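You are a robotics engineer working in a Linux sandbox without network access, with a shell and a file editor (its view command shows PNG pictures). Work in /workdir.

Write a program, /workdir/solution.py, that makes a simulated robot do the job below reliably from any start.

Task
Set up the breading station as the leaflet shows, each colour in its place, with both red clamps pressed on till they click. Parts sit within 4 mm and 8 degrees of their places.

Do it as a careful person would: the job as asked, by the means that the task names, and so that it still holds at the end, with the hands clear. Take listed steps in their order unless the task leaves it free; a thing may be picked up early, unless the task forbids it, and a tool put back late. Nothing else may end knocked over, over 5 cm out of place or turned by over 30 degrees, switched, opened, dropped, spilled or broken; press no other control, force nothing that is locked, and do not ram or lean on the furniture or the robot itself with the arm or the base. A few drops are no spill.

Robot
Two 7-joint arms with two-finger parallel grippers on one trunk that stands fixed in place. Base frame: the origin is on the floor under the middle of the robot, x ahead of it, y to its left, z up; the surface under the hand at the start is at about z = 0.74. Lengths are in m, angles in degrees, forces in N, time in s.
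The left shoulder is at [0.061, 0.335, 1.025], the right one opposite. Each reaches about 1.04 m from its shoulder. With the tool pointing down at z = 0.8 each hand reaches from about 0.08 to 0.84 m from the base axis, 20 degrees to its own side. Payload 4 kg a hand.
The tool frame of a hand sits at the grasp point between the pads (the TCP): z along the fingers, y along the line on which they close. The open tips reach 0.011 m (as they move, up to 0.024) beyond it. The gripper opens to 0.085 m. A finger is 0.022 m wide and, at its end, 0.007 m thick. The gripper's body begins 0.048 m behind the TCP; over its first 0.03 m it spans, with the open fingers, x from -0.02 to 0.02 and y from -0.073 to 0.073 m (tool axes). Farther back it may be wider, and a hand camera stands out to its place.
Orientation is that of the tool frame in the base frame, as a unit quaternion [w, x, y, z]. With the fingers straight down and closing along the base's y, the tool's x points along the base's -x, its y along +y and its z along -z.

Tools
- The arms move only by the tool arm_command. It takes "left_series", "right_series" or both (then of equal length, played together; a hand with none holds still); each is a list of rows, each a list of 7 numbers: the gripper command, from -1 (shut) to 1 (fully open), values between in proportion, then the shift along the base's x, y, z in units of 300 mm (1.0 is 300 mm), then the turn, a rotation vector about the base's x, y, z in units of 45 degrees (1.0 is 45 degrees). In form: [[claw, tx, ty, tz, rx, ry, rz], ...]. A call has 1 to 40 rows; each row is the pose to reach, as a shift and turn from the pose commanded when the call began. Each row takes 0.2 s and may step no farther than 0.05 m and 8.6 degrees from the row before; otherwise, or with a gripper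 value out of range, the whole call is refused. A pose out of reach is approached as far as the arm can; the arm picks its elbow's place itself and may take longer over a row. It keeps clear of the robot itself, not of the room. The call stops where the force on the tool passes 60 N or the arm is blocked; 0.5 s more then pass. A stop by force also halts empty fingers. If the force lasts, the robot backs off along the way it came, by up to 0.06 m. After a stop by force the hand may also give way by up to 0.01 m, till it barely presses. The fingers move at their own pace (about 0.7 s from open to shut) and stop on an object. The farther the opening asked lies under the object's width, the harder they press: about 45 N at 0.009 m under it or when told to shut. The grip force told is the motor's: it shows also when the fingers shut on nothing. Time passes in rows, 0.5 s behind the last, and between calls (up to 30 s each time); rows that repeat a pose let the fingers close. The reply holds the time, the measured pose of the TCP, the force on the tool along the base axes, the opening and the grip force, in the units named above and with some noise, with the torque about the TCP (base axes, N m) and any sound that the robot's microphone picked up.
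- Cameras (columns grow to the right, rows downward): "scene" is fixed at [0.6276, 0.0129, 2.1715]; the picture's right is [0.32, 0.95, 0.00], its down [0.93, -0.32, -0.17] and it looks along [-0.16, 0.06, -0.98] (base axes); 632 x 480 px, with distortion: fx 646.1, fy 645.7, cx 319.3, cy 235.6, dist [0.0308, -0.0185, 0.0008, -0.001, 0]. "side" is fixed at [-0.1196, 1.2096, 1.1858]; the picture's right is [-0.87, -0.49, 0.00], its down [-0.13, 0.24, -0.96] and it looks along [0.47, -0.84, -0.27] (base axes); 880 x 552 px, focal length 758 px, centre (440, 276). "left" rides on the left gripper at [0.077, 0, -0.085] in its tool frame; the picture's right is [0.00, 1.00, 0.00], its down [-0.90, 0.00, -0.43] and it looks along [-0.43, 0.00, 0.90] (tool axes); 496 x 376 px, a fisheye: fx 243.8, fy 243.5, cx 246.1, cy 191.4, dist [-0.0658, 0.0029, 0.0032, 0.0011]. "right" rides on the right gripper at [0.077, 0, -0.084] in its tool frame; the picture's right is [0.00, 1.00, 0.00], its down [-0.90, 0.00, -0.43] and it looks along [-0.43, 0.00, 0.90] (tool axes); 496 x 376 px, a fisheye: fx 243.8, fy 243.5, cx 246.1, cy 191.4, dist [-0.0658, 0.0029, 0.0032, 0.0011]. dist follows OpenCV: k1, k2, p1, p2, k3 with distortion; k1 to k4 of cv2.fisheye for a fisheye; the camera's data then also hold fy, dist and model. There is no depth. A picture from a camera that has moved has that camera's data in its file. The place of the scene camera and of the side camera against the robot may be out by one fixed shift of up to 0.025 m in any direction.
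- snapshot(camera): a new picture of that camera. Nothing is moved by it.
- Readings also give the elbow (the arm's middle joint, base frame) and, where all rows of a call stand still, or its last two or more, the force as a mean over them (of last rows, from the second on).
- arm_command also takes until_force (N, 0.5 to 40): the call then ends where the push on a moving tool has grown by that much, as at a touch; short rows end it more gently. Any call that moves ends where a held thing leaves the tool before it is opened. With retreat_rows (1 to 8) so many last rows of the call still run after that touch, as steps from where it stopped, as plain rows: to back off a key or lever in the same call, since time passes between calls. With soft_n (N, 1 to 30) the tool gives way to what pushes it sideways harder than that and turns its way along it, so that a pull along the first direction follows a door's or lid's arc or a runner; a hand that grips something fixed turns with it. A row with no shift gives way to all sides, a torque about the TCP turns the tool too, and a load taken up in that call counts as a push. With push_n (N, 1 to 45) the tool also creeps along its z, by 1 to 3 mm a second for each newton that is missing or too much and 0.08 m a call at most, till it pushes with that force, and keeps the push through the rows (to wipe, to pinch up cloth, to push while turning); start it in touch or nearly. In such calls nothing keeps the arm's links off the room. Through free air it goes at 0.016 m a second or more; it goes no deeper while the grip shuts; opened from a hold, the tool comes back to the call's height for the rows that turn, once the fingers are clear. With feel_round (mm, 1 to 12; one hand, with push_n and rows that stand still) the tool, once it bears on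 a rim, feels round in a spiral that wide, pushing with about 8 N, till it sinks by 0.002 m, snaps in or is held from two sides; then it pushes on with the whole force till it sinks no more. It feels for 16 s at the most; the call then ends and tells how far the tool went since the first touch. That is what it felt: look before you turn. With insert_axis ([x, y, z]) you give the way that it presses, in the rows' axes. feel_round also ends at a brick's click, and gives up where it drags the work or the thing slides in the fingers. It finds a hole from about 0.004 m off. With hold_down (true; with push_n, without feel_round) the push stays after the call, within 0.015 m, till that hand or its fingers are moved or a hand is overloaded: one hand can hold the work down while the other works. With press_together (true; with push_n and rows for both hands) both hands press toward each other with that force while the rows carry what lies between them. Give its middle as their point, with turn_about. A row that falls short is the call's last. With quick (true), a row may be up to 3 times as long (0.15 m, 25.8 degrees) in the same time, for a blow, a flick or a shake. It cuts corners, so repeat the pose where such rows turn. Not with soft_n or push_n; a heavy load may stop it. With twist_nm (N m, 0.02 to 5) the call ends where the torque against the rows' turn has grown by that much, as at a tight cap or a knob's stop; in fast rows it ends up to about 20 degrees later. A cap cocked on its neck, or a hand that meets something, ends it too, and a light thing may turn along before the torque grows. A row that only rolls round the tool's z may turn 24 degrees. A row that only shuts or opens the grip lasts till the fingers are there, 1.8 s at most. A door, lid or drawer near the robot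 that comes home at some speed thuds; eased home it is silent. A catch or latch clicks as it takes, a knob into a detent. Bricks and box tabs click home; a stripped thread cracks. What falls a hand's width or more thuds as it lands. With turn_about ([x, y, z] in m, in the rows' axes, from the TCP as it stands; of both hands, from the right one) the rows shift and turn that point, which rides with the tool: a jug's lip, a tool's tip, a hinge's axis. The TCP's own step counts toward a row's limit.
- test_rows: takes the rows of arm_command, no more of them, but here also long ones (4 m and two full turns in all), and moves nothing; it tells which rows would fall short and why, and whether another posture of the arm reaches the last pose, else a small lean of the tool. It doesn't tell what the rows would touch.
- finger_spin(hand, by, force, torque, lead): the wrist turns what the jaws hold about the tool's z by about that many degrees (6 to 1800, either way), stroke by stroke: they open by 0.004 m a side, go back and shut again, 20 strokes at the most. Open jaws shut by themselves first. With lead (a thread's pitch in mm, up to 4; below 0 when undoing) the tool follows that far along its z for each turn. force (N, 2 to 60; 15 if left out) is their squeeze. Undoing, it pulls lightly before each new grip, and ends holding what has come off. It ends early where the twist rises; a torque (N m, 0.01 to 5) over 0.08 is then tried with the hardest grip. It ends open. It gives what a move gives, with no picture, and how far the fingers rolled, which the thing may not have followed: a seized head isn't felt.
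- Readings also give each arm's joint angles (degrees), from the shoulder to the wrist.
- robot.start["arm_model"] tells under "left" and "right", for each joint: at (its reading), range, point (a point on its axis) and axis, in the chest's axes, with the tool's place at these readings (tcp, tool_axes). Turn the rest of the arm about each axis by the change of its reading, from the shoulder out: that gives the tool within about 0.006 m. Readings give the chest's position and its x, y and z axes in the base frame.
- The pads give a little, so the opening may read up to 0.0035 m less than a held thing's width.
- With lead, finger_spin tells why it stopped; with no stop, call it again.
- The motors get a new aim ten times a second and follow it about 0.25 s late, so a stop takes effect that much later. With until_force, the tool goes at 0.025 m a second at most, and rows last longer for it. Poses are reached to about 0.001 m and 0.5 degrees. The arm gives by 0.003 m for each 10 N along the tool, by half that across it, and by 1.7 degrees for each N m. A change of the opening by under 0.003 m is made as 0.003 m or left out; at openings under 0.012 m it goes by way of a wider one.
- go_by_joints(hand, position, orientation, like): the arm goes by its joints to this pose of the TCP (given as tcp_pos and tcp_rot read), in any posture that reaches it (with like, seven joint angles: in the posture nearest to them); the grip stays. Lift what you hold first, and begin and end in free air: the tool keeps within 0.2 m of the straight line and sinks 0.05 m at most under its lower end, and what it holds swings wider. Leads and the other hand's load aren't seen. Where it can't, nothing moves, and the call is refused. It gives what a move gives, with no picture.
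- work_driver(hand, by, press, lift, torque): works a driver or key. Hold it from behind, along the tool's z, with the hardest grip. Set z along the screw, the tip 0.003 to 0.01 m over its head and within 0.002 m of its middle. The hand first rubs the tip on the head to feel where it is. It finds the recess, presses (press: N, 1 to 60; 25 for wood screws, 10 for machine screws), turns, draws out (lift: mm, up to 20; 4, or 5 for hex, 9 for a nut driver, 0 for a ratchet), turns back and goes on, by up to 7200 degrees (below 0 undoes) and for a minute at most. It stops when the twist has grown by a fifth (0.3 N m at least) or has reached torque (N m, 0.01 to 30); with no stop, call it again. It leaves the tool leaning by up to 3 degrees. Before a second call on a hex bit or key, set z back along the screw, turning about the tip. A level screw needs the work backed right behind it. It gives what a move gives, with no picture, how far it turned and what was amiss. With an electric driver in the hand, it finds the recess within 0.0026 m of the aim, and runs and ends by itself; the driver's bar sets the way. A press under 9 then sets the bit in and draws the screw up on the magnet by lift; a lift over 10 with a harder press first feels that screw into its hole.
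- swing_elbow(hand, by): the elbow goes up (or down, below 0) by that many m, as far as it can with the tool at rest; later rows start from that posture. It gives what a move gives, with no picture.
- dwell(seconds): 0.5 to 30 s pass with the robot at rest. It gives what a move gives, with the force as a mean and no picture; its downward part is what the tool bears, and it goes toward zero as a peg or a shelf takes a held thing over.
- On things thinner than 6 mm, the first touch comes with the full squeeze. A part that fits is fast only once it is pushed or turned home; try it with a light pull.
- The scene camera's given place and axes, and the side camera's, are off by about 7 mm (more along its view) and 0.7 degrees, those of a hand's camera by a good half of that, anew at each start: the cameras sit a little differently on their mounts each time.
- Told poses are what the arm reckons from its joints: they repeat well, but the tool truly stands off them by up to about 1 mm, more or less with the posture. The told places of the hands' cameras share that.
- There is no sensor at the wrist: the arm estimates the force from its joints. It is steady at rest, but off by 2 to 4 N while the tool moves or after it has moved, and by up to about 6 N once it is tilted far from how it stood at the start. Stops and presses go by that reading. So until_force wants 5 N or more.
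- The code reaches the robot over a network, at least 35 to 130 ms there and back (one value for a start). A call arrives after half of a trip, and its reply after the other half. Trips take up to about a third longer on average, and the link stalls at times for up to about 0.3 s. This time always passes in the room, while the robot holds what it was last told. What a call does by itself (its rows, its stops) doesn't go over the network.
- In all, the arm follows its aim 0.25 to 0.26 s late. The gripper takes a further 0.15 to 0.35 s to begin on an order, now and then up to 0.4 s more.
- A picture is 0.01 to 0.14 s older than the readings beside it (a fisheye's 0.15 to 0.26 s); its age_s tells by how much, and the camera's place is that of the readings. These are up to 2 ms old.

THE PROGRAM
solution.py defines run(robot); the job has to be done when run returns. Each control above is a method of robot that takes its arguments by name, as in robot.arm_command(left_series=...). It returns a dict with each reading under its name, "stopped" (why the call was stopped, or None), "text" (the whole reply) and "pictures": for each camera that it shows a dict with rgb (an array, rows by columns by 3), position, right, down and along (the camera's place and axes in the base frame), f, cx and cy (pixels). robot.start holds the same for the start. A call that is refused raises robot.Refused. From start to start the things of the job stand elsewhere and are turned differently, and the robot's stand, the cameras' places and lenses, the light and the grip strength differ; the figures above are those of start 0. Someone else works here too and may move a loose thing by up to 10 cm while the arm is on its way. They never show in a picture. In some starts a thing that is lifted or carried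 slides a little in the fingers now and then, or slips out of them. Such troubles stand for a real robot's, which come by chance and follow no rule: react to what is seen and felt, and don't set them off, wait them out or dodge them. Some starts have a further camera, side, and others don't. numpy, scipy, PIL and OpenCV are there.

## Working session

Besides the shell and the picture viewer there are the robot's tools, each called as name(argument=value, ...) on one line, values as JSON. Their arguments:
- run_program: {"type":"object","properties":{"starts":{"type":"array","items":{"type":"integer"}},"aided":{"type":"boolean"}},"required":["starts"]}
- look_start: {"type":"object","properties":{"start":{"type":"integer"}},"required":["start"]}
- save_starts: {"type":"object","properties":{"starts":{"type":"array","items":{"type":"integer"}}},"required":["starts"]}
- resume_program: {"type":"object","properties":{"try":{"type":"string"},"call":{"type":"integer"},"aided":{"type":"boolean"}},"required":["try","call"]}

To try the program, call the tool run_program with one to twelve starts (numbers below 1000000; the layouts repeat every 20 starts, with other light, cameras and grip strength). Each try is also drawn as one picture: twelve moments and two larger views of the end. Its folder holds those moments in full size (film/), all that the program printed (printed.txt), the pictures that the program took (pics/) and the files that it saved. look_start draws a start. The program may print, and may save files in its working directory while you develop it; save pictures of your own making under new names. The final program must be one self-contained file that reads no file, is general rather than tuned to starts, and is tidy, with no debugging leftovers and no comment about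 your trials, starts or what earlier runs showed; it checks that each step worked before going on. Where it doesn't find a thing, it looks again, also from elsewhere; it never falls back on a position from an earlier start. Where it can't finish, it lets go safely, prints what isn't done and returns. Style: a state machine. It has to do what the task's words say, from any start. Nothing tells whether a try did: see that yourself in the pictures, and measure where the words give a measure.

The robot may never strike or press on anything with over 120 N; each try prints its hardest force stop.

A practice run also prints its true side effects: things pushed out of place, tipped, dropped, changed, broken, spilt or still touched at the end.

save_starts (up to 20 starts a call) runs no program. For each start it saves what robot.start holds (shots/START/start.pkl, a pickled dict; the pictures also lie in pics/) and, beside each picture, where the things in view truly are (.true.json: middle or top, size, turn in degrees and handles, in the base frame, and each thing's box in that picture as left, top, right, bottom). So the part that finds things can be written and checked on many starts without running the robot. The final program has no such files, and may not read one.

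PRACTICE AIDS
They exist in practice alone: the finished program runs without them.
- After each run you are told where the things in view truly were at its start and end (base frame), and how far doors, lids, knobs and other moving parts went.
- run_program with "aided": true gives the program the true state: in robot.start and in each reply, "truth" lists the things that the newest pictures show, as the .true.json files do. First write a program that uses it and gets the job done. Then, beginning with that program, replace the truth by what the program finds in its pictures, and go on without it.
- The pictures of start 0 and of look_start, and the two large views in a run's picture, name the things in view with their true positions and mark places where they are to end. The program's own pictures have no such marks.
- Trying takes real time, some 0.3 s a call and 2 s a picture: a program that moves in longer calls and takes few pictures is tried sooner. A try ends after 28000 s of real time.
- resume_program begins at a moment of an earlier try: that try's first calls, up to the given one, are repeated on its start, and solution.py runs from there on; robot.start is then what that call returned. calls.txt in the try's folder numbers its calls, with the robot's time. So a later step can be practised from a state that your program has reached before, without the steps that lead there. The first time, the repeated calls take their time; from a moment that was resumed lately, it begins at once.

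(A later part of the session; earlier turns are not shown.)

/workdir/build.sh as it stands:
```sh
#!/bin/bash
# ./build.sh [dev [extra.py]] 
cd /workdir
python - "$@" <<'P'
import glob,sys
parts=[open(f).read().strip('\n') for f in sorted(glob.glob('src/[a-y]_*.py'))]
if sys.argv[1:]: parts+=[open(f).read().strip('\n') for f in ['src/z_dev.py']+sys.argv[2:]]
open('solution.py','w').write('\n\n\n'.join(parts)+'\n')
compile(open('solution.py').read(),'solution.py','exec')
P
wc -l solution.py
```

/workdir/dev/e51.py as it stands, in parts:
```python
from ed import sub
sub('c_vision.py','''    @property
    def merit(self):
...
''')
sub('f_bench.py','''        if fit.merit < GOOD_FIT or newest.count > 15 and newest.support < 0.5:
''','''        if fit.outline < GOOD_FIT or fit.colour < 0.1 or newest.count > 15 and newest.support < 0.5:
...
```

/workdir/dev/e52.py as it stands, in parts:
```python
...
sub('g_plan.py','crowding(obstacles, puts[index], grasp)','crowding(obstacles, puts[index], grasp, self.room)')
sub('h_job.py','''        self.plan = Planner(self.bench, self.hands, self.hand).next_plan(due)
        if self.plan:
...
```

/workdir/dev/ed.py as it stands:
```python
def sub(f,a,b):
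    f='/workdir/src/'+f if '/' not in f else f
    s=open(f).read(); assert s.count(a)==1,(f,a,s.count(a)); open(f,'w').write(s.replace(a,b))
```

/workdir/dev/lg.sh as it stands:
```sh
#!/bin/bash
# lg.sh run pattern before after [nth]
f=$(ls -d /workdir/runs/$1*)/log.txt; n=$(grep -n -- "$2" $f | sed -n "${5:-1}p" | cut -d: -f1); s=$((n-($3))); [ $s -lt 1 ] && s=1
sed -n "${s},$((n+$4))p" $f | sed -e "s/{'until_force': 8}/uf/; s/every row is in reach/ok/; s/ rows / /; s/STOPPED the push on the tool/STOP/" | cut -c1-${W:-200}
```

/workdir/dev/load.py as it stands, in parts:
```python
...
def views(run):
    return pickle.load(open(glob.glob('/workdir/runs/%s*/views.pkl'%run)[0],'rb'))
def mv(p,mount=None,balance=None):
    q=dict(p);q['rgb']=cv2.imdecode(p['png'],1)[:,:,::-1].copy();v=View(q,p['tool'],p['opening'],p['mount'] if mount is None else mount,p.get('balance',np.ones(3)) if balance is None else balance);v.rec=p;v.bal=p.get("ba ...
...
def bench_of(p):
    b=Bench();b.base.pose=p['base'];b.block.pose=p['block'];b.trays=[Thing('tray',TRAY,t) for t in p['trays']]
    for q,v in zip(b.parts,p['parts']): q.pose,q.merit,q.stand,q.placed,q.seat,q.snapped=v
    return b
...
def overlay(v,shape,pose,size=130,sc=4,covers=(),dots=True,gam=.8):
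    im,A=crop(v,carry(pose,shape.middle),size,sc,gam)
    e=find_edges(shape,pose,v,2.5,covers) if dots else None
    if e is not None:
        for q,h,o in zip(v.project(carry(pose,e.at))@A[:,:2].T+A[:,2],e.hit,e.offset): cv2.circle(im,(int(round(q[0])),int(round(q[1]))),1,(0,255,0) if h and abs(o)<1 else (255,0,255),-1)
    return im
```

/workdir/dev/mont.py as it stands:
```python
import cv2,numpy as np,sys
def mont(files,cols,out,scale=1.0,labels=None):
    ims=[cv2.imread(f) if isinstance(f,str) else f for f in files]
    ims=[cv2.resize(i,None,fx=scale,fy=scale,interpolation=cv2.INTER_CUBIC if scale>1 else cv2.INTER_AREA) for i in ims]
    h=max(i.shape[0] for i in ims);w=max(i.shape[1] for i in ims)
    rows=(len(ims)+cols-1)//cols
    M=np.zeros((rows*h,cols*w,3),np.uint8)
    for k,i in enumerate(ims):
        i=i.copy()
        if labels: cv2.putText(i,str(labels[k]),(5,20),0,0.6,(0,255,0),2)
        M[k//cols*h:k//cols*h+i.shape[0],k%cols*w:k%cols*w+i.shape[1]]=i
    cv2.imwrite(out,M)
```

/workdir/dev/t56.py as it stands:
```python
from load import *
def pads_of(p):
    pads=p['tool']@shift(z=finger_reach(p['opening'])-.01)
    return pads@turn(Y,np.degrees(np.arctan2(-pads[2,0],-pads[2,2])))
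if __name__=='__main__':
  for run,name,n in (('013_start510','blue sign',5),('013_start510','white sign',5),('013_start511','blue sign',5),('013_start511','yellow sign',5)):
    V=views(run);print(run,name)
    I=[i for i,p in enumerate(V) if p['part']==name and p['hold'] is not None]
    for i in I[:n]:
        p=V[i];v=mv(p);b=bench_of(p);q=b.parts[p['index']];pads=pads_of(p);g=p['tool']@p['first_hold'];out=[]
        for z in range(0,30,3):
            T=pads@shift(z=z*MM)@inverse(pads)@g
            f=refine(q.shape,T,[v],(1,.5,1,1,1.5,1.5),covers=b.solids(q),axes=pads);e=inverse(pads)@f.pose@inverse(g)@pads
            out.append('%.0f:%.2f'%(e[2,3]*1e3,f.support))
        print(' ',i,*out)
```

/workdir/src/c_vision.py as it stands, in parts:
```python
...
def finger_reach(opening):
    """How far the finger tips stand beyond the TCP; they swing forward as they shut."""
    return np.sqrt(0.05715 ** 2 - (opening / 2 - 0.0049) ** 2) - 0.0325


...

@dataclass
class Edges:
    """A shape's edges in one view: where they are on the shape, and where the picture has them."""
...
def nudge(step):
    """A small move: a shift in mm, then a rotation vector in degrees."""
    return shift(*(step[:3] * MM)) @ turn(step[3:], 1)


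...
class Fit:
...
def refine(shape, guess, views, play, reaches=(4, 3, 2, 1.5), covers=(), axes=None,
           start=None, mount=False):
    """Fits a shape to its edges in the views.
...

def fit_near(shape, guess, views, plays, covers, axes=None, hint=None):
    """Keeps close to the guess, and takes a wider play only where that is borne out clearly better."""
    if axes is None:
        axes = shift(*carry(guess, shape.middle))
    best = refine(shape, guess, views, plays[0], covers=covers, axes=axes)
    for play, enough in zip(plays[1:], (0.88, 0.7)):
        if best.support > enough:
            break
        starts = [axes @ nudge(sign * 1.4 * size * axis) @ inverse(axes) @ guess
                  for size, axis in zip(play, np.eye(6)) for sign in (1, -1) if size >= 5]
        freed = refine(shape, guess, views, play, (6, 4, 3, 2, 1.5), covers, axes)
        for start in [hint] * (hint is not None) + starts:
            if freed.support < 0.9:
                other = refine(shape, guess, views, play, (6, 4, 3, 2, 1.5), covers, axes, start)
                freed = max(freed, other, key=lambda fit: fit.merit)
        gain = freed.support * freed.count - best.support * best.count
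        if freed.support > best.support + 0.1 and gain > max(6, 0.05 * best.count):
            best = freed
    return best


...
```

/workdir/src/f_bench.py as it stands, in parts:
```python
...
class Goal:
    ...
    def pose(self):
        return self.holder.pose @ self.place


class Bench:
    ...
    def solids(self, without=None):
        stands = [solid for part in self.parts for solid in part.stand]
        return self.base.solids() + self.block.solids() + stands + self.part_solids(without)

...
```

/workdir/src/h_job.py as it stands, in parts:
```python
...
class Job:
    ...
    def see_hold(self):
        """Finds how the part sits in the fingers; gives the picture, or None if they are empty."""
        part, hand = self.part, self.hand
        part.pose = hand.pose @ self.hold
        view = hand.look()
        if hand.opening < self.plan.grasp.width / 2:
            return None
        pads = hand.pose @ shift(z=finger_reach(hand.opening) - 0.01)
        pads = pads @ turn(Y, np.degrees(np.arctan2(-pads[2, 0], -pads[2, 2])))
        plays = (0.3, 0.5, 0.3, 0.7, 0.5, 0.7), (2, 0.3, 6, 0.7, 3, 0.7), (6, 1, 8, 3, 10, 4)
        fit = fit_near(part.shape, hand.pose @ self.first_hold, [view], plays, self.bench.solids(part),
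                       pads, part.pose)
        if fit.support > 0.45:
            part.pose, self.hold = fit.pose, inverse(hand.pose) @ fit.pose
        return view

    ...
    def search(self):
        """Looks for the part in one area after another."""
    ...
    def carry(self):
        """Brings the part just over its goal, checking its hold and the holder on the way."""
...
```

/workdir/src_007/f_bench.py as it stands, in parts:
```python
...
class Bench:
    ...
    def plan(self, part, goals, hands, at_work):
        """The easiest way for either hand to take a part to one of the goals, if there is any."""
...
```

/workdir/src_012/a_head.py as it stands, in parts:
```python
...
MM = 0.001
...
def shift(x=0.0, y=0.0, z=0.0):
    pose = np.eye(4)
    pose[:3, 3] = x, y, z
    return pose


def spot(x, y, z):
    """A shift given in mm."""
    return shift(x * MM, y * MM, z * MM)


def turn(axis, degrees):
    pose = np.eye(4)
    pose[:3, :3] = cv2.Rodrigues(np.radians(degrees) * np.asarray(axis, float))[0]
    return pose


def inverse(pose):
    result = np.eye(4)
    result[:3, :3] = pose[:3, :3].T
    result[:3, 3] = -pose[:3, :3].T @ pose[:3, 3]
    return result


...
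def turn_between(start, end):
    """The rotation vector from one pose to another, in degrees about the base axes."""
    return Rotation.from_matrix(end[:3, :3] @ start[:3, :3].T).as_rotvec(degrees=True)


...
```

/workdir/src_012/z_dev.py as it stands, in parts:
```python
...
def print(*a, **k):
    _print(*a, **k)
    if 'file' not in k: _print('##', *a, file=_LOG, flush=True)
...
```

```bash
cd /workdir; ./build.sh dev; W=250 dev/lg.sh 013_start511 "plan blue sign" 0 104 | tail -n +20 | grep "fit\|##\| r [0-9]" | sed 's/STOPPED stopped in row/STOP/; s/(right hand)//; s/the force on the tool changed by as much as//; s/ j\[[^]]*\]//; s/ F\[[^]]*\]//; s/col 0.* merit 0...//' | cut -c1-150 | sed -n '3,62p'
```

```text
2013 solution.py
   289 t484 r 19  -> [0.5315, 0.05, 0.8985] w4.9  
      fit FREED (kept 0.85) [530.6 48.4 819.5] h90.0 l0.2 sup 0.99 n 56  sh [1.1 0.1 0.3] tn [ 0.1 -0.7  0.2] tries 2
      fit kept [482.9 50.8 740.4] h-90.1 l0.0 sup 0.95 n 138  sh [0.  1.2 0.4] tn [-0.  -0.  -0.1] tries 1
   291 t485 r 1  -> [0.5325, 0.0526, 0.8804] w4.9  
   292 t487 r 6 uf -> [0.5312, 0.0511, 0.8647] w4.9  
      fit FREED (kept 0.72) [529.9 48.3 784.3] h90.3 l1.2 sup 0.97 n 55  sh [0.9 0.  1.8] tn [ 0.2  0.1 -0.1] tries 2
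      fit kept [482.9 51.1 740.3] h-90.2 l0.0 sup 0.92 n 112  sh [0.1 0.3 0.3] tn [-0.  -0.  -0.1] tries 1
   294 t488 r 2 uf -> [0.5321, 0.053, 0.8635] w4.9  
   295 t489 r 12 uf -> [0.5324, 0.053, 0.8622] w4.9 STOP 5 :   
      fit FREED (kept 0.75) [531.7 53.1 781.3] h89.5 l0.9 sup 0.99 n 55  sh [0.7 0.  2.3] tn [ 0.  -0.3  0.2] tries 2
   297 t491 r 4  -> [0.5324, 0.0528, 0.8713] w4.9  
## blue sign: it did not go in
   298 t492 r 6  -> [0.5319, 0.0519, 0.9013] w4.9  
      fit FREED (kept 0.75) [530.3 50.5 820.6] h89.6 l0.4 sup 0.98 n 55  sh [0.7 0.1 2.1] tn [-0.  -0.5  0.1] tries 2
      fit kept [483.0 50.8 740.4] h-90.2 l0.0 sup 0.97 n 138  sh [ 0.1 -0.2  0.4] tn [-0. -0. -0.] tries 1
   300 t493 r 1  -> [0.5322, 0.0528, 0.8815] w4.9  
   301 t495 r 5 uf -> [0.5315, 0.0508, 0.8667] w4.9  
      fit FREED (kept 0.69) [531.0 48.1 786.7] h90.1 l0.8 sup 0.96 n 55  sh [1.5 0.1 1.3] tn [0.3 0.3 0.1] tries 2
      fit kept [482.8 50.9 740.4] h-90.1 l0.0 sup 0.85 n 118  sh [-0.2  0.1  0.4] tn [-0.  -0.   0.1] tries 6
   303 t496 r 2 uf -> [0.5321, 0.053, 0.8639] w4.9  
   304 t497 r 12 uf -> [0.5327, 0.0529, 0.8621] w4.9 STOP 4 :   
   305 t514 r 3 {'push_n': 8, 'feel_round': 2, 'insert_axis': [0, 0, -1]} -> [0.5327, 0.0517, 0.8605] w5.3  the right tool went since the first touch:
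      fit FREED (kept 0.69) [530.8 54.0 779.8] h88.4 l2.9 sup 0.87 n 55  sh [ 0.9 -0.1  2.1] tn [-0.3 -0.9 -0. ] tries 5
   307 t516 r 4  -> [0.532, 0.0517, 0.8653] w4.9  
## blue sign: it did not go in
   308 t518 r 7  -> [0.5314, 0.052, 0.902] w4.9  
      fit FREED (kept 0.70) [530.9 51.4 821.5] h89.9 l0.6 sup 0.95 n 56  sh [0.6 0.  1.9] tn [ 0.  -1.6  0.1] tries 2
      fit kept [482.8 50.7 740.3] h-90.1 l0.0 sup 0.98 n 129  sh [-0.1 -0.2  0.3] tn [-0. -0. -0.] tries 1
   310 t520 r 7  -> [0.4857, 0.038, 0.992] w4.9  
   312 t524 r 8  -> [0.5322, 0.0518, 0.9003] w4.9  
      fit FREED (kept 0.85) [530.8 50.4 819.3] h89.7 l0.3 sup 0.97 n 56  sh [0.2 0.2 2.3] tn [ 0.1 -1.5  0.3] tries 2
      fit kept [483.0 50.9 740.3] h-90.1 l0.0 sup 0.96 n 142  sh [0.2 0.3 0.3] tn [-0. -0.  0.] tries 1
   314 t524 r 1  -> [0.5318, 0.0514, 0.8808] w4.9  
   315 t526 r 5 uf -> [0.5326, 0.0521, 0.8679] w4.9  
      fit FREED (kept 0.75) [531.8 51.2 787.0] h90.3 l0.2 sup 0.99 n 56  sh [0.4 0.  2.2] tn [ 0.1 -1.6  0.1] tries 2
      fit kept [482.9 50.9 740.4] h-90.1 l0.0 sup 0.93 n 111  sh [-0.2  0.   0.4] tn [-0. -0.  0.] tries 1
   317 t527 r 2 uf -> [0.5315, 0.0526, 0.8639] w4.9  
   318 t530 r 12 uf -> [0.5321, 0.0521, 0.843] w4.9  
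      fit FREED (kept 0.57) [531.6 51.2 761.6] h89.8 l0.3 sup 0.94 n 43  sh [ 0.2 -0.1  2.7] tn [ 0.3 -1.7  0.1] tries 2
   320 t531 r 2  -> [0.532, 0.0514, 0.8417] w22.7  
   321 t532 r 3  -> [0.5325, 0.052, 0.8619] w22.7  
   322 t534 r 4  -> [0.5323, 0.0532, 0.9113] w22.7  
   324 t536 r 6  -> [0.4729, 0.0528, 0.9421] w22.7  
      fit kept [482.9 50.3 740.3] h-90.1 l0.0 sup 0.92 n 353  sh [ 0.  -0.6  0.3] tn [-0. -0. -0.] tries 1
      fit kept [530.8 50.2 761.0] h89.9 l1.9 sup 0.90 n 116  sh [-0.5 -0.   0.6] tn [ 0.1 -1.9  0.1] tries 1
   327 t541 r 18  -> [0.4383, -0.3553, 0.9241] w22.7  
```

```bash
cd /workdir; python - <<'E'
import glob,re
for f in sorted(glob.glob('runs/01[023]_*/log.txt')):
    st=None;seen=set();plan='';k=0
    for l in open(f):
        if l.startswith('=='): st=l.split()[1];name=' '.join(l.split()[2:-2])
        if l.startswith('   plan') and 'grasp' in l: plan=re.search(r'grasp \[[^]]*\] (h\S+ l\d+)',l).group(1);k+=1
        if 'FREED' in l and st in('grasp','carry'):
            m=re.search(r'sup (\S+) n (\d+).* sh \[(.*?)\] tn \[(.*?)\]',l)
            sh=[float(x) for x in m.group(3).split()]
            if abs(sh[2])>1.5 and int(m.group(2))<130 and (k,round(sh[2]/3)) not in seen and float(m.group(1))>.75:
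                seen.add((k,round(sh[2]/3)));print(f[14:17],name.ljust(14),plan.ljust(9),m.group(1),sh,m.group(4))
E
```

```text
301 clamp          h0 l10    0.95 [1.5, 0.2, -1.8] -0.2  0.6  0.2
304 green spoon    h90 l45   0.97 [-0.1, -0.0, -1.7] -0.  -0.1 -0. 
305 yellow pan     h180 l5   0.92 [0.3, 0.5, 15.1] -0.9 -0.9  0.3
305 clamp          h0 l20    0.83 [0.1, 1.7, 1.8]  0.4 -4.5 -0.3
305 green spoon    h180 l0   0.96 [0.5, 0.1, 1.6] 0.3 0.2 0.1
305 orange spoon   h180 l0   0.90 [1.9, 1.6, -2.3]  1.5 -1.1 -1.6
313 yellow pan     h90 l5    0.87 [-0.3, 0.1, 4.4] -0.2 -0.1 -0.2
313 yellow pan     h90 l5    0.92 [-0.2, 0.5, 4.7]  0.4  0.  -0.1
313 blue pan       h180 l5   0.84 [-0.1, -0.1, 3.0]  0.1 -0.2 -0.1
313 clamp          h180 l10  0.93 [0.7, 0.1, 2.8] -0.1  0.7  0.1
313 yellow sign    h0 l0     0.90 [0.4, 0.3, 4.1]  0.3 -0.8  0.3
314 blue pan       h-0 l5    0.77 [-0.4, -0.2, -1.7] 1.  0.7 0. 
314 yellow sign    h180 l0   0.99 [1.0, -0.2, -2.1]  0.7  0.7 -0.8
314 blue sign      h0 l10    0.99 [-0.5, -1.4, 6.1]  1.1 -1.   0.4
317 clamp          h90 l30   0.86 [1.7, -0.2, -1.8] 0.  1.1 0.2
317 blue sign      h180 l20  0.85 [-1.4, 0.3, 2.3]  0.3 -2.8  0.3
402 blue pan       h-0 l5    0.80 [0.4, 0.2, 2.8]  0.4 -0.   0.3
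402 blue sign      h0 l0     0.88 [0.3, -0.3, 2.5]  0.3 -0.2 -1. 
417 white pan      h90 l5    0.88 [0.2, 0.0, 16.0]  0.1 -1.6  0.5
417 orange spoon   h150 l75  0.80 [0.1, 0.8, -2.1]  0.2 -0.1  0.1
417 clamp          h0 l10    0.91 [2.4, -0.3, -15.1] -1.  -5.9 -1.4
417 yellow sign    h0 l10    0.97 [0.6, -0.3, 3.3] -0.2 -3.7 -0.4
503 blue pan       h-0 l5    0.84 [-0.5, 0.1, 8.2]  0.6  0.2 -0.1
503 blue pan       h-0 l5    0.92 [-0.7, 0.2, 7.5]  0.8  0.3 -0.1
503 blue shaker    h-150 l0  0.85 [0.4, 0.6, 4.2] -0.8 -0.3  0. 
503 blue shaker    h-150 l0  0.87 [-0.1, 0.5, 5.4] -0.8 -0.   0. 
510 blue sign      h180 l10  0.79 [3.2, -0.8, 6.4]  1.2 -0.3  1.9
510 blue sign      h180 l10  0.78 [4.0, 0.2, 2.4]  0.  -0.9  1. 
510 blue sign      h180 l10  0.86 [3.3, 0.4, 10.4]  1.5 -4.7 -1.1
510 blue sign      h180 l10  0.79 [0.7, 0.1, -2.2]   1.1 -12.7  -0.8
510 purple shaker  h150 l0   0.78 [3.6, -0.1, 16.3]  0.2 -0.9  0.2
510 purple shaker  h150 l0   0.95 [1.6, -0.2, 21.9]  0.1 -0.  -0. 
510 blue shaker    h150 l10  0.90 [0.2, 0.2, 3.8] -0.2  0.   0. 
511 blue sign      h0 l0     0.97 [0.9, 0.0, 1.8]  0.2  0.1 -0.1
511 yellow sign    h0 l0     0.92 [4.3, 0.7, 10.1] -0.5  3.2 -0.1
511 yellow sign    h0 l0     0.90 [4.7, 0.5, 4.6]  0.3 -1.7 -0.1
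511 yellow sign    h0 l0     1.00 [0.2, 0.6, 16.5] -0.1 -4.6  0.1
511 yellow sign    h0 l0     0.99 [0.7, 0.4, 16.3]  0.2 -4.5 -0.1
511 white sign     h0 l20    0.95 [0.7, 0.2, 4.5] -0.2 -0.7  0.7
511 white sign     h0 l20    1.00 [2.4, 0.3, 2.4] -0.2 -1.5  0.7
511 purple shaker  h180 l0   0.82 [0.2, 0.5, 2.6] -0.4  0.1 -0. 
512 white sign     h180 l30  1.00 [-0.2, -0.1, 2.4] -0.2  1.  -0.2
512 black shaker   h180 l0   0.78 [2.9, 0.4, 11.3] -0.5 -1.  -0.8
512 black shaker   h180 l0   0.89 [1.0, 0.5, 17.0] -0.5 -0.   0. 
519 white sign     h180 l0   0.92 [0.8, -0.3, -1.8] -0.1 -0.5  0. 
```

```bash
cd /workdir/dev; export OMP_NUM_THREADS=1 OPENBLAS_NUM_THREADS=1; cat > e53.py <<'E'
from ed import sub
sub('c_vision.py','''def fit_near(shape, guess, views, plays, covers, axes=None, hint=None):
    """Keeps close to the guess, and takes a wider play only where that is borne out clearly better."""
    if axes is None:
        axes = shift(*carry(guess, shape.middle))
    best = refine(shape, guess, views, plays[0], covers=covers, axes=axes)
    for play, enough in zip(plays[1:], (0.88, 0.7)):
        if best.support > enough:
            break
        starts = [axes @ nudge(sign * 1.4 * size * axis) @ inverse(axes) @ guess
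                  for size, axis in zip(play, np.eye(6)) for sign in (1, -1) if size >= 5]
        freed = refine(shape, guess, views, play, (6, 4, 3, 2, 1.5), covers, axes)
        for start in [hint] * (hint is not None) + starts:
            if freed.support < 0.9:
                other = refine(shape, guess, views, play, (6, 4, 3, 2, 1.5), covers, axes, start)
                freed = max(freed, other, key=lambda fit: fit.merit)
        gain = freed.support * freed.count - best.support * best.count
''','''def fit_near(shape, guess, views, plays, covers, axes=None, hints=()):
    """Keeps close to the guess, and takes a wider play only where that fits clearly better.
    The wider fits begin at the guess, at the hinted poses and, if need be, farther out."""
    if axes is None:
        axes = shift(*carry(guess, shape.middle))
    best = refine(shape, guess, views, plays[0], covers=covers, axes=axes)
    for play, enough in zip(plays[1:], (0.88, 0.85, 0.7)):
        if best.support > enough:
            break
        starts = [axes @ nudge(sign * 1.4 * size * axis) @ inverse(axes) @ guess
                  for size, axis in zip(play, np.eye(6)) for sign in (1, -1) if size >= 5]
        freed = Fit(guess, 0.0, 0)
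        for index, start in enumerate([guess, *hints, *starts]):
            if index <= len(hints) or freed.support < 0.9:
                other = refine(shape, guess, views, play, (6, 4, 3, 2, 1.5), covers, axes, start)
                freed = max(other, freed, key=lambda fit: fit.merit)
        gain = freed.support * freed.count - best.support * best.count
''')
sub('h_job.py','''        pads = hand.pose @ shift(z=finger_reach(hand.opening) - 0.01)
        pads = pads @ turn(Y, np.degrees(np.arctan2(-pads[2, 0], -pads[2, 2])))
        plays = (0.3, 0.5, 0.3, 0.7, 0.5, 0.7), (2, 0.3, 6, 0.7, 3, 0.7), (6, 1, 8, 3, 10, 4)
        fit = fit_near(part.shape, hand.pose @ self.first_hold, [view], plays, self.bench.solids(part),
                       pads, part.pose)
''','''        fit = fit_held(part, hand.pose @ self.first_hold, view, hand.opening, self.bench.solids(part))
''')
sub('f_bench.py','''@dataclass
class Goal:''','''def fit_held(part, taken, view, opening, covers):
    """Fits a held part: as it was taken, else slid straight down, else also turned by a touch."""
    pads = view.tool @ shift(z=finger_reach(opening) - 0.01)
    pads = pads @ turn(Y, np.degrees(np.arctan2(-pads[2, 0], -pads[2, 2])))
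    slid = [pads @ spot(0, 0, down) @ inverse(pads) @ taken for down in range(4, 25, 4)]
    plays = ((0.3, 0.5, 0.3, 0.7, 0.5, 0.7), (0.3, 0.5, 10, 0.7, 0.5, 0.7),
             (2, 0.3, 8, 0.7, 3, 0.7), (6, 1, 8, 3, 10, 4))
    return fit_near(part.shape, taken, [view], plays, covers, pads, [part.pose, *slid])


@dataclass
class Goal:''')
E
python e53.py; cat > t58.py <<'E'
from load import *
from t56 import pads_of
for run in sys.argv[1:]:
    V=views(run);print(run);hold=None;t=time.time();n=0
    for i,p in enumerate(V[:-1]):
        if p['hold'] is None or p['state'] not in('grasp','carry','insert'): continue
        b=bench_of(p);q=b.parts[p['index']];pads=pads_of(p);g=p['tool']@p['first_hold']
        if p['state']=='grasp': hold=p['first_hold']
        q.pose=p['tool']@hold
        if p['opening']<.0012: continue
        f=fit_held(q,g,mv(p),p['opening'],b.solids(q));e=inverse(pads)@f.pose@inverse(g)@pads;n+=1
        if f.support>.45: hold=inverse(p['tool'])@f.pose
        old=V[i+1]['hold'];o=None if old is None else inverse(pads)@p['tool']@old@inverse(g)@pads
        if max(norm(e[:3,3]),0 if o is None else norm(o[:3,3]))>.002:
            print(' ',i,q.name.ljust(13),p['state'].ljust(6),'new %.2f'%f.support,(e[:3,3]*1e3).round(1),turn_between(np.eye(4),e).round(1),'old',*(() if o is None else ((o[:3,3]*1e3).round(1),turn_between(np.eye(4),o).round(1))))
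    print('  %.2f s each'%((time.time()-t)/n))
E
python t58.py 013_start511 013_start510 2>&1 | cut -c1-130 | awk '!/blue sign/ || c++<16'
```

```text
013_start511
  83 clamp         carry  new 0.94 [-0.2  0.4 -2.8] [-0.1 -0.1  0.2] old [-1.2  0.1 -0.8] [-0.1 -0.5  0.1]
  94 clamp         insert new 0.90 [-0.1  0.2 -2.2] [ 0.2 -0.  -0.2] old
  101 blue sign     carry  new 0.97 [0.1 0.2 3. ] [ 0.2 -0.4  0.2] old [1.1 0.1 0.3] [ 0.1 -0.7  0.2]
  102 blue sign     carry  new 0.96 [-0.   0.1  2.9] [ 0.2 -0.6 -0.1] old [0.9 0.  1.8] [ 0.2  0.1 -0.1]
  103 blue sign     insert new 0.98 [0.4 0.1 2.8] [ 0.1 -0.3  0.2] old [0.7 0.  2.3] [ 0.  -0.3  0.2]
  104 blue sign     carry  new 0.97 [0.4 0.1 2.6] [-0.1 -0.4  0.1] old [0.7 0.1 2.1] [-0.  -0.5  0.1]
  105 blue sign     carry  new 0.97 [0.1 0.2 3. ] [ 0.3 -0.6 -0. ] old [1.5 0.1 1.3] [0.3 0.3 0.1]
  106 blue sign     insert new 0.99 [ 0.3 -0.   2.9] [-0.3 -1.1 -0. ] old [ 0.9 -0.1  2.1] [-0.3 -0.9 -0. ]
  107 blue sign     carry  new 0.95 [0.5 0.  2. ] [ 0.1 -1.6  0.1] old [0.6 0.  1.9] [ 0.  -1.6  0.1]
  109 blue sign     carry  new 0.95 [0.1 0.4 2.5] [ 0.1 -1.4  0.1] old [0.2 0.2 2.3] [ 0.1 -1.5  0.3]
  110 blue sign     carry  new 0.88 [-0.2  0.   2.2] [ 0.1 -0.7  0. ] old [0.4 0.  2.2] [ 0.1 -1.6  0.1]
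  111 blue sign     insert new 0.96 [ 0.3 -0.   2.6] [ 0.3 -1.2  0. ] old
  117 yellow sign   grasp  new 0.86 [ 5.4 -0.2  4. ] [ 0.8 -1.2 -0.4] old [ 1.8 -0.   2.6] [-0.5  3.5 -0.4]
  118 yellow sign   carry  new 1.00 [-0.2  0.5 16.3] [ 0.4 -0.1  0.2] old [ 2.2  0.3 -0.5] [ 0.1  2.9 -0.2]
  119 yellow sign   carry  new 0.87 [-0.   0.7 13.8] [-0.6 -0.3  0.1] old [ 4.3  0.7 10.1] [-0.5  3.2 -0.1]
  120 yellow sign   insert new 0.91 [-0.1  0.7 15.2] [-0.6  0.1 -0. ] old [-0.1  0.7 -0. ] [-0.4 -0.2 -0.1]
  121 yellow sign   carry  new 0.97 [-0.2  0.6 16. ] [0.4 0.1 0.2] old [4.7 0.5 4.6] [ 0.3 -1.7 -0.1]
  122 yellow sign   carry  new 0.88 [-0.   0.5 16.6] [-0.4 -0.1 -0. ] old [5.6 0.3 6.1] [-0.4 -2.6  0.1]
  123 yellow sign   insert new 0.70 [0.1 0.7 0. ] [-0.5  0.2  0.5] old [ 2.8  0.5 13. ] [-0.3 -2.4  1.1]
  124 yellow sign   carry  new 1.00 [ 0.2  0.7 16.5] [-0.1 -4.6  0.1] old [ 0.2  0.6 16.5] [-0.1 -4.6  0.1]
  126 yellow sign   carry  new 1.00 [ 1.   0.7 16.4] [ 0.1 -4.6  0.2] old [ 1.1  0.7 16.5] [ 0.2 -4.6  0.3]
  127 yellow sign   carry  new 1.00 [ 0.6  0.4 16.6] [ 0.2 -4.6 -0.1] old [ 0.7  0.4 16.3] [ 0.2 -4.5 -0.1]
  128 yellow sign   insert new 0.92 [ 2.7  0.4 13.9] [ 0.2 -3.  -0. ] old
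  135 white sign    carry  new 0.98 [0.2 0.4 5. ] [-0.3 -0.5  0.5] old [0.7 0.2 4.5] [-0.2 -0.7  0.7]
  136 white sign    carry  new 0.99 [0.2 0.5 5. ] [-0.3 -0.6  0.4] old [2.4 0.3 2.4] [-0.2 -1.5  0.7]
  137 white sign    insert new 1.00 [0.1 0.5 5. ] [-0.1 -0.6  0.8] old
  154 purple shaker carry  new 0.93 [-0.   1.   3.3] [ 0.1  0.1 -0. ] old [0.2 0.5 2.6] [-0.4  0.1 -0. ]
  155 purple shaker insert new 0.91 [0.2 0.9 3.1] [ 0.3 -0.1  0. ] old
  1.52 s each
013_start510
  100 blue sign     grasp  new 0.94 [ 0.4 -0.4 21.4] [ 0.2 -0.5 -0.4] old [ 3.2 -0.8  6.4] [ 1.2 -0.3  1.9]
  101 blue sign     carry  new 0.95 [ 0.2 -0.5 29.7] [-0.2  0.2 -0. ] old [4.  0.2 2.4] [ 0.  -0.9  1. ]
  102 blue sign     carry  new 0.75 [ 2.2 -0.  13.9] [-0.4 -2.8  0.2] old [3.8 0.5 2. ] [ 1.4 -3.1  0.5]
  103 blue sign     insert new 0.75 [5.5 0.5 1.5] [0.8 0.3 2.3] old [ 2.9 -0.3  3.4] [ 1.8 -5.9  2.8]
  104 blue sign     carry  new 0.57 [ 0.2 -0.1 15.3] [-0.  -3.2  0.2] old [ 3.  -0.   4.6] [ 0.5 -5.9  2.7]
  105 blue sign     carry  new 0.65 [-6.9  0.   0.9] [3.2 0.3 0.4] old [-0.2  0.6  0. ] [ 0.2 -0.8 -0.1]
  158 white sign    carry  new 1.00 [ 0.2 -0.8  4.3] [ 1.5 -0.1 -0.3] old [-0.1 -0.4 -0.4] [ 1.4  1.  -0.3]
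  182 purple shaker grasp  new 0.92 [ 0.3 -0.  23.2] [ 0.2  0.1 -0. ] old [ 3.6 -0.1 16.3] [ 0.2 -0.9  0.2]
  183 purple shaker carry  new 0.87 [ 0.3 -0.3 23.9] [ 0.1  0.2 -0. ] old [ 1.6 -0.2 21.9] [ 0.1 -0.  -0. ]
  184 purple shaker carry  new 0.88 [ 0.3 -0.  23.4] [ 0.1  0.2 -0. ] old
  198 blue shaker   carry  new 0.90 [0.1 0.2 4. ] [-0.2  0.1 -0. ] old [0.2 0.2 3.8] [-0.2  0.   0. ]
  199 blue shaker   carry  new 0.93 [ 0.1 -0.1  4.1] [-0.2 -0.  -0. ] old [ 0.2 -0.1  4.1] [-0.2 -0.  -0. ]
  200 blue shaker   insert new 0.92 [-0.1  0.1  7. ] [ 0.1 -0.5 -0. ] old
  1.58 s each
```

```bash
cd /workdir/dev; export OMP_NUM_THREADS=1 OPENBLAS_NUM_THREADS=1; cat > t59.py <<'E'
from load import *
from t56 import pads_of
ims=[]
for run,i,z in (('013_start511',117,16),('013_start510',101,22),('013_start510',156,0),('013_start510',157,0),('013_start510',158,0),('013_start510',159,0)):
    p=views(run)[i];v=mv(p);b=bench_of(p);q=b.parts[p['index']];pads=pads_of(p);g=p['tool']@p['first_hold']
    f=refine(q.shape,pads@shift(z=z*MM)@inverse(pads)@g,[v],(.3,.5,1,.7,.5,.7),covers=b.solids(q),axes=pads);e=inverse(pads)@f.pose@inverse(g)@pads
    print(i,(e[:3,3]*1e3).round(1),turn_between(np.eye(4),e).round(1),f.support,f.count)
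    ims.append(overlay(v,q.shape,f.pose,size=240,sc=5,covers=b.solids(q))[:,500:700])
mont(ims,len(ims),'/workdir/view/a.png')
E
python t59.py
```

```text
117 [ 0.1  0.5 16.6] [ 0.4  0.5 -0.1] 0.9234293238082492 31
101 [ 0.5 -0.2 22.3] [-0.1  0.6 -0.1] 0.7897524056016254 41
156 [ 0.1 -0.5 -0.8] [ 1.4 -0.1  0. ] 0.9949467378618272 46
157 [-0.2 -0.1  0. ] [-0.6  0.  -0.3] 0.9357114443960397 46
158 [-0.2  0.  -0. ] [-0.4  0.  -0.2] 0.8647213416455869 46
159 [-0.5 -0.4 -0. ] [ 1.4  0.3 -0.1] 1.0 46
```

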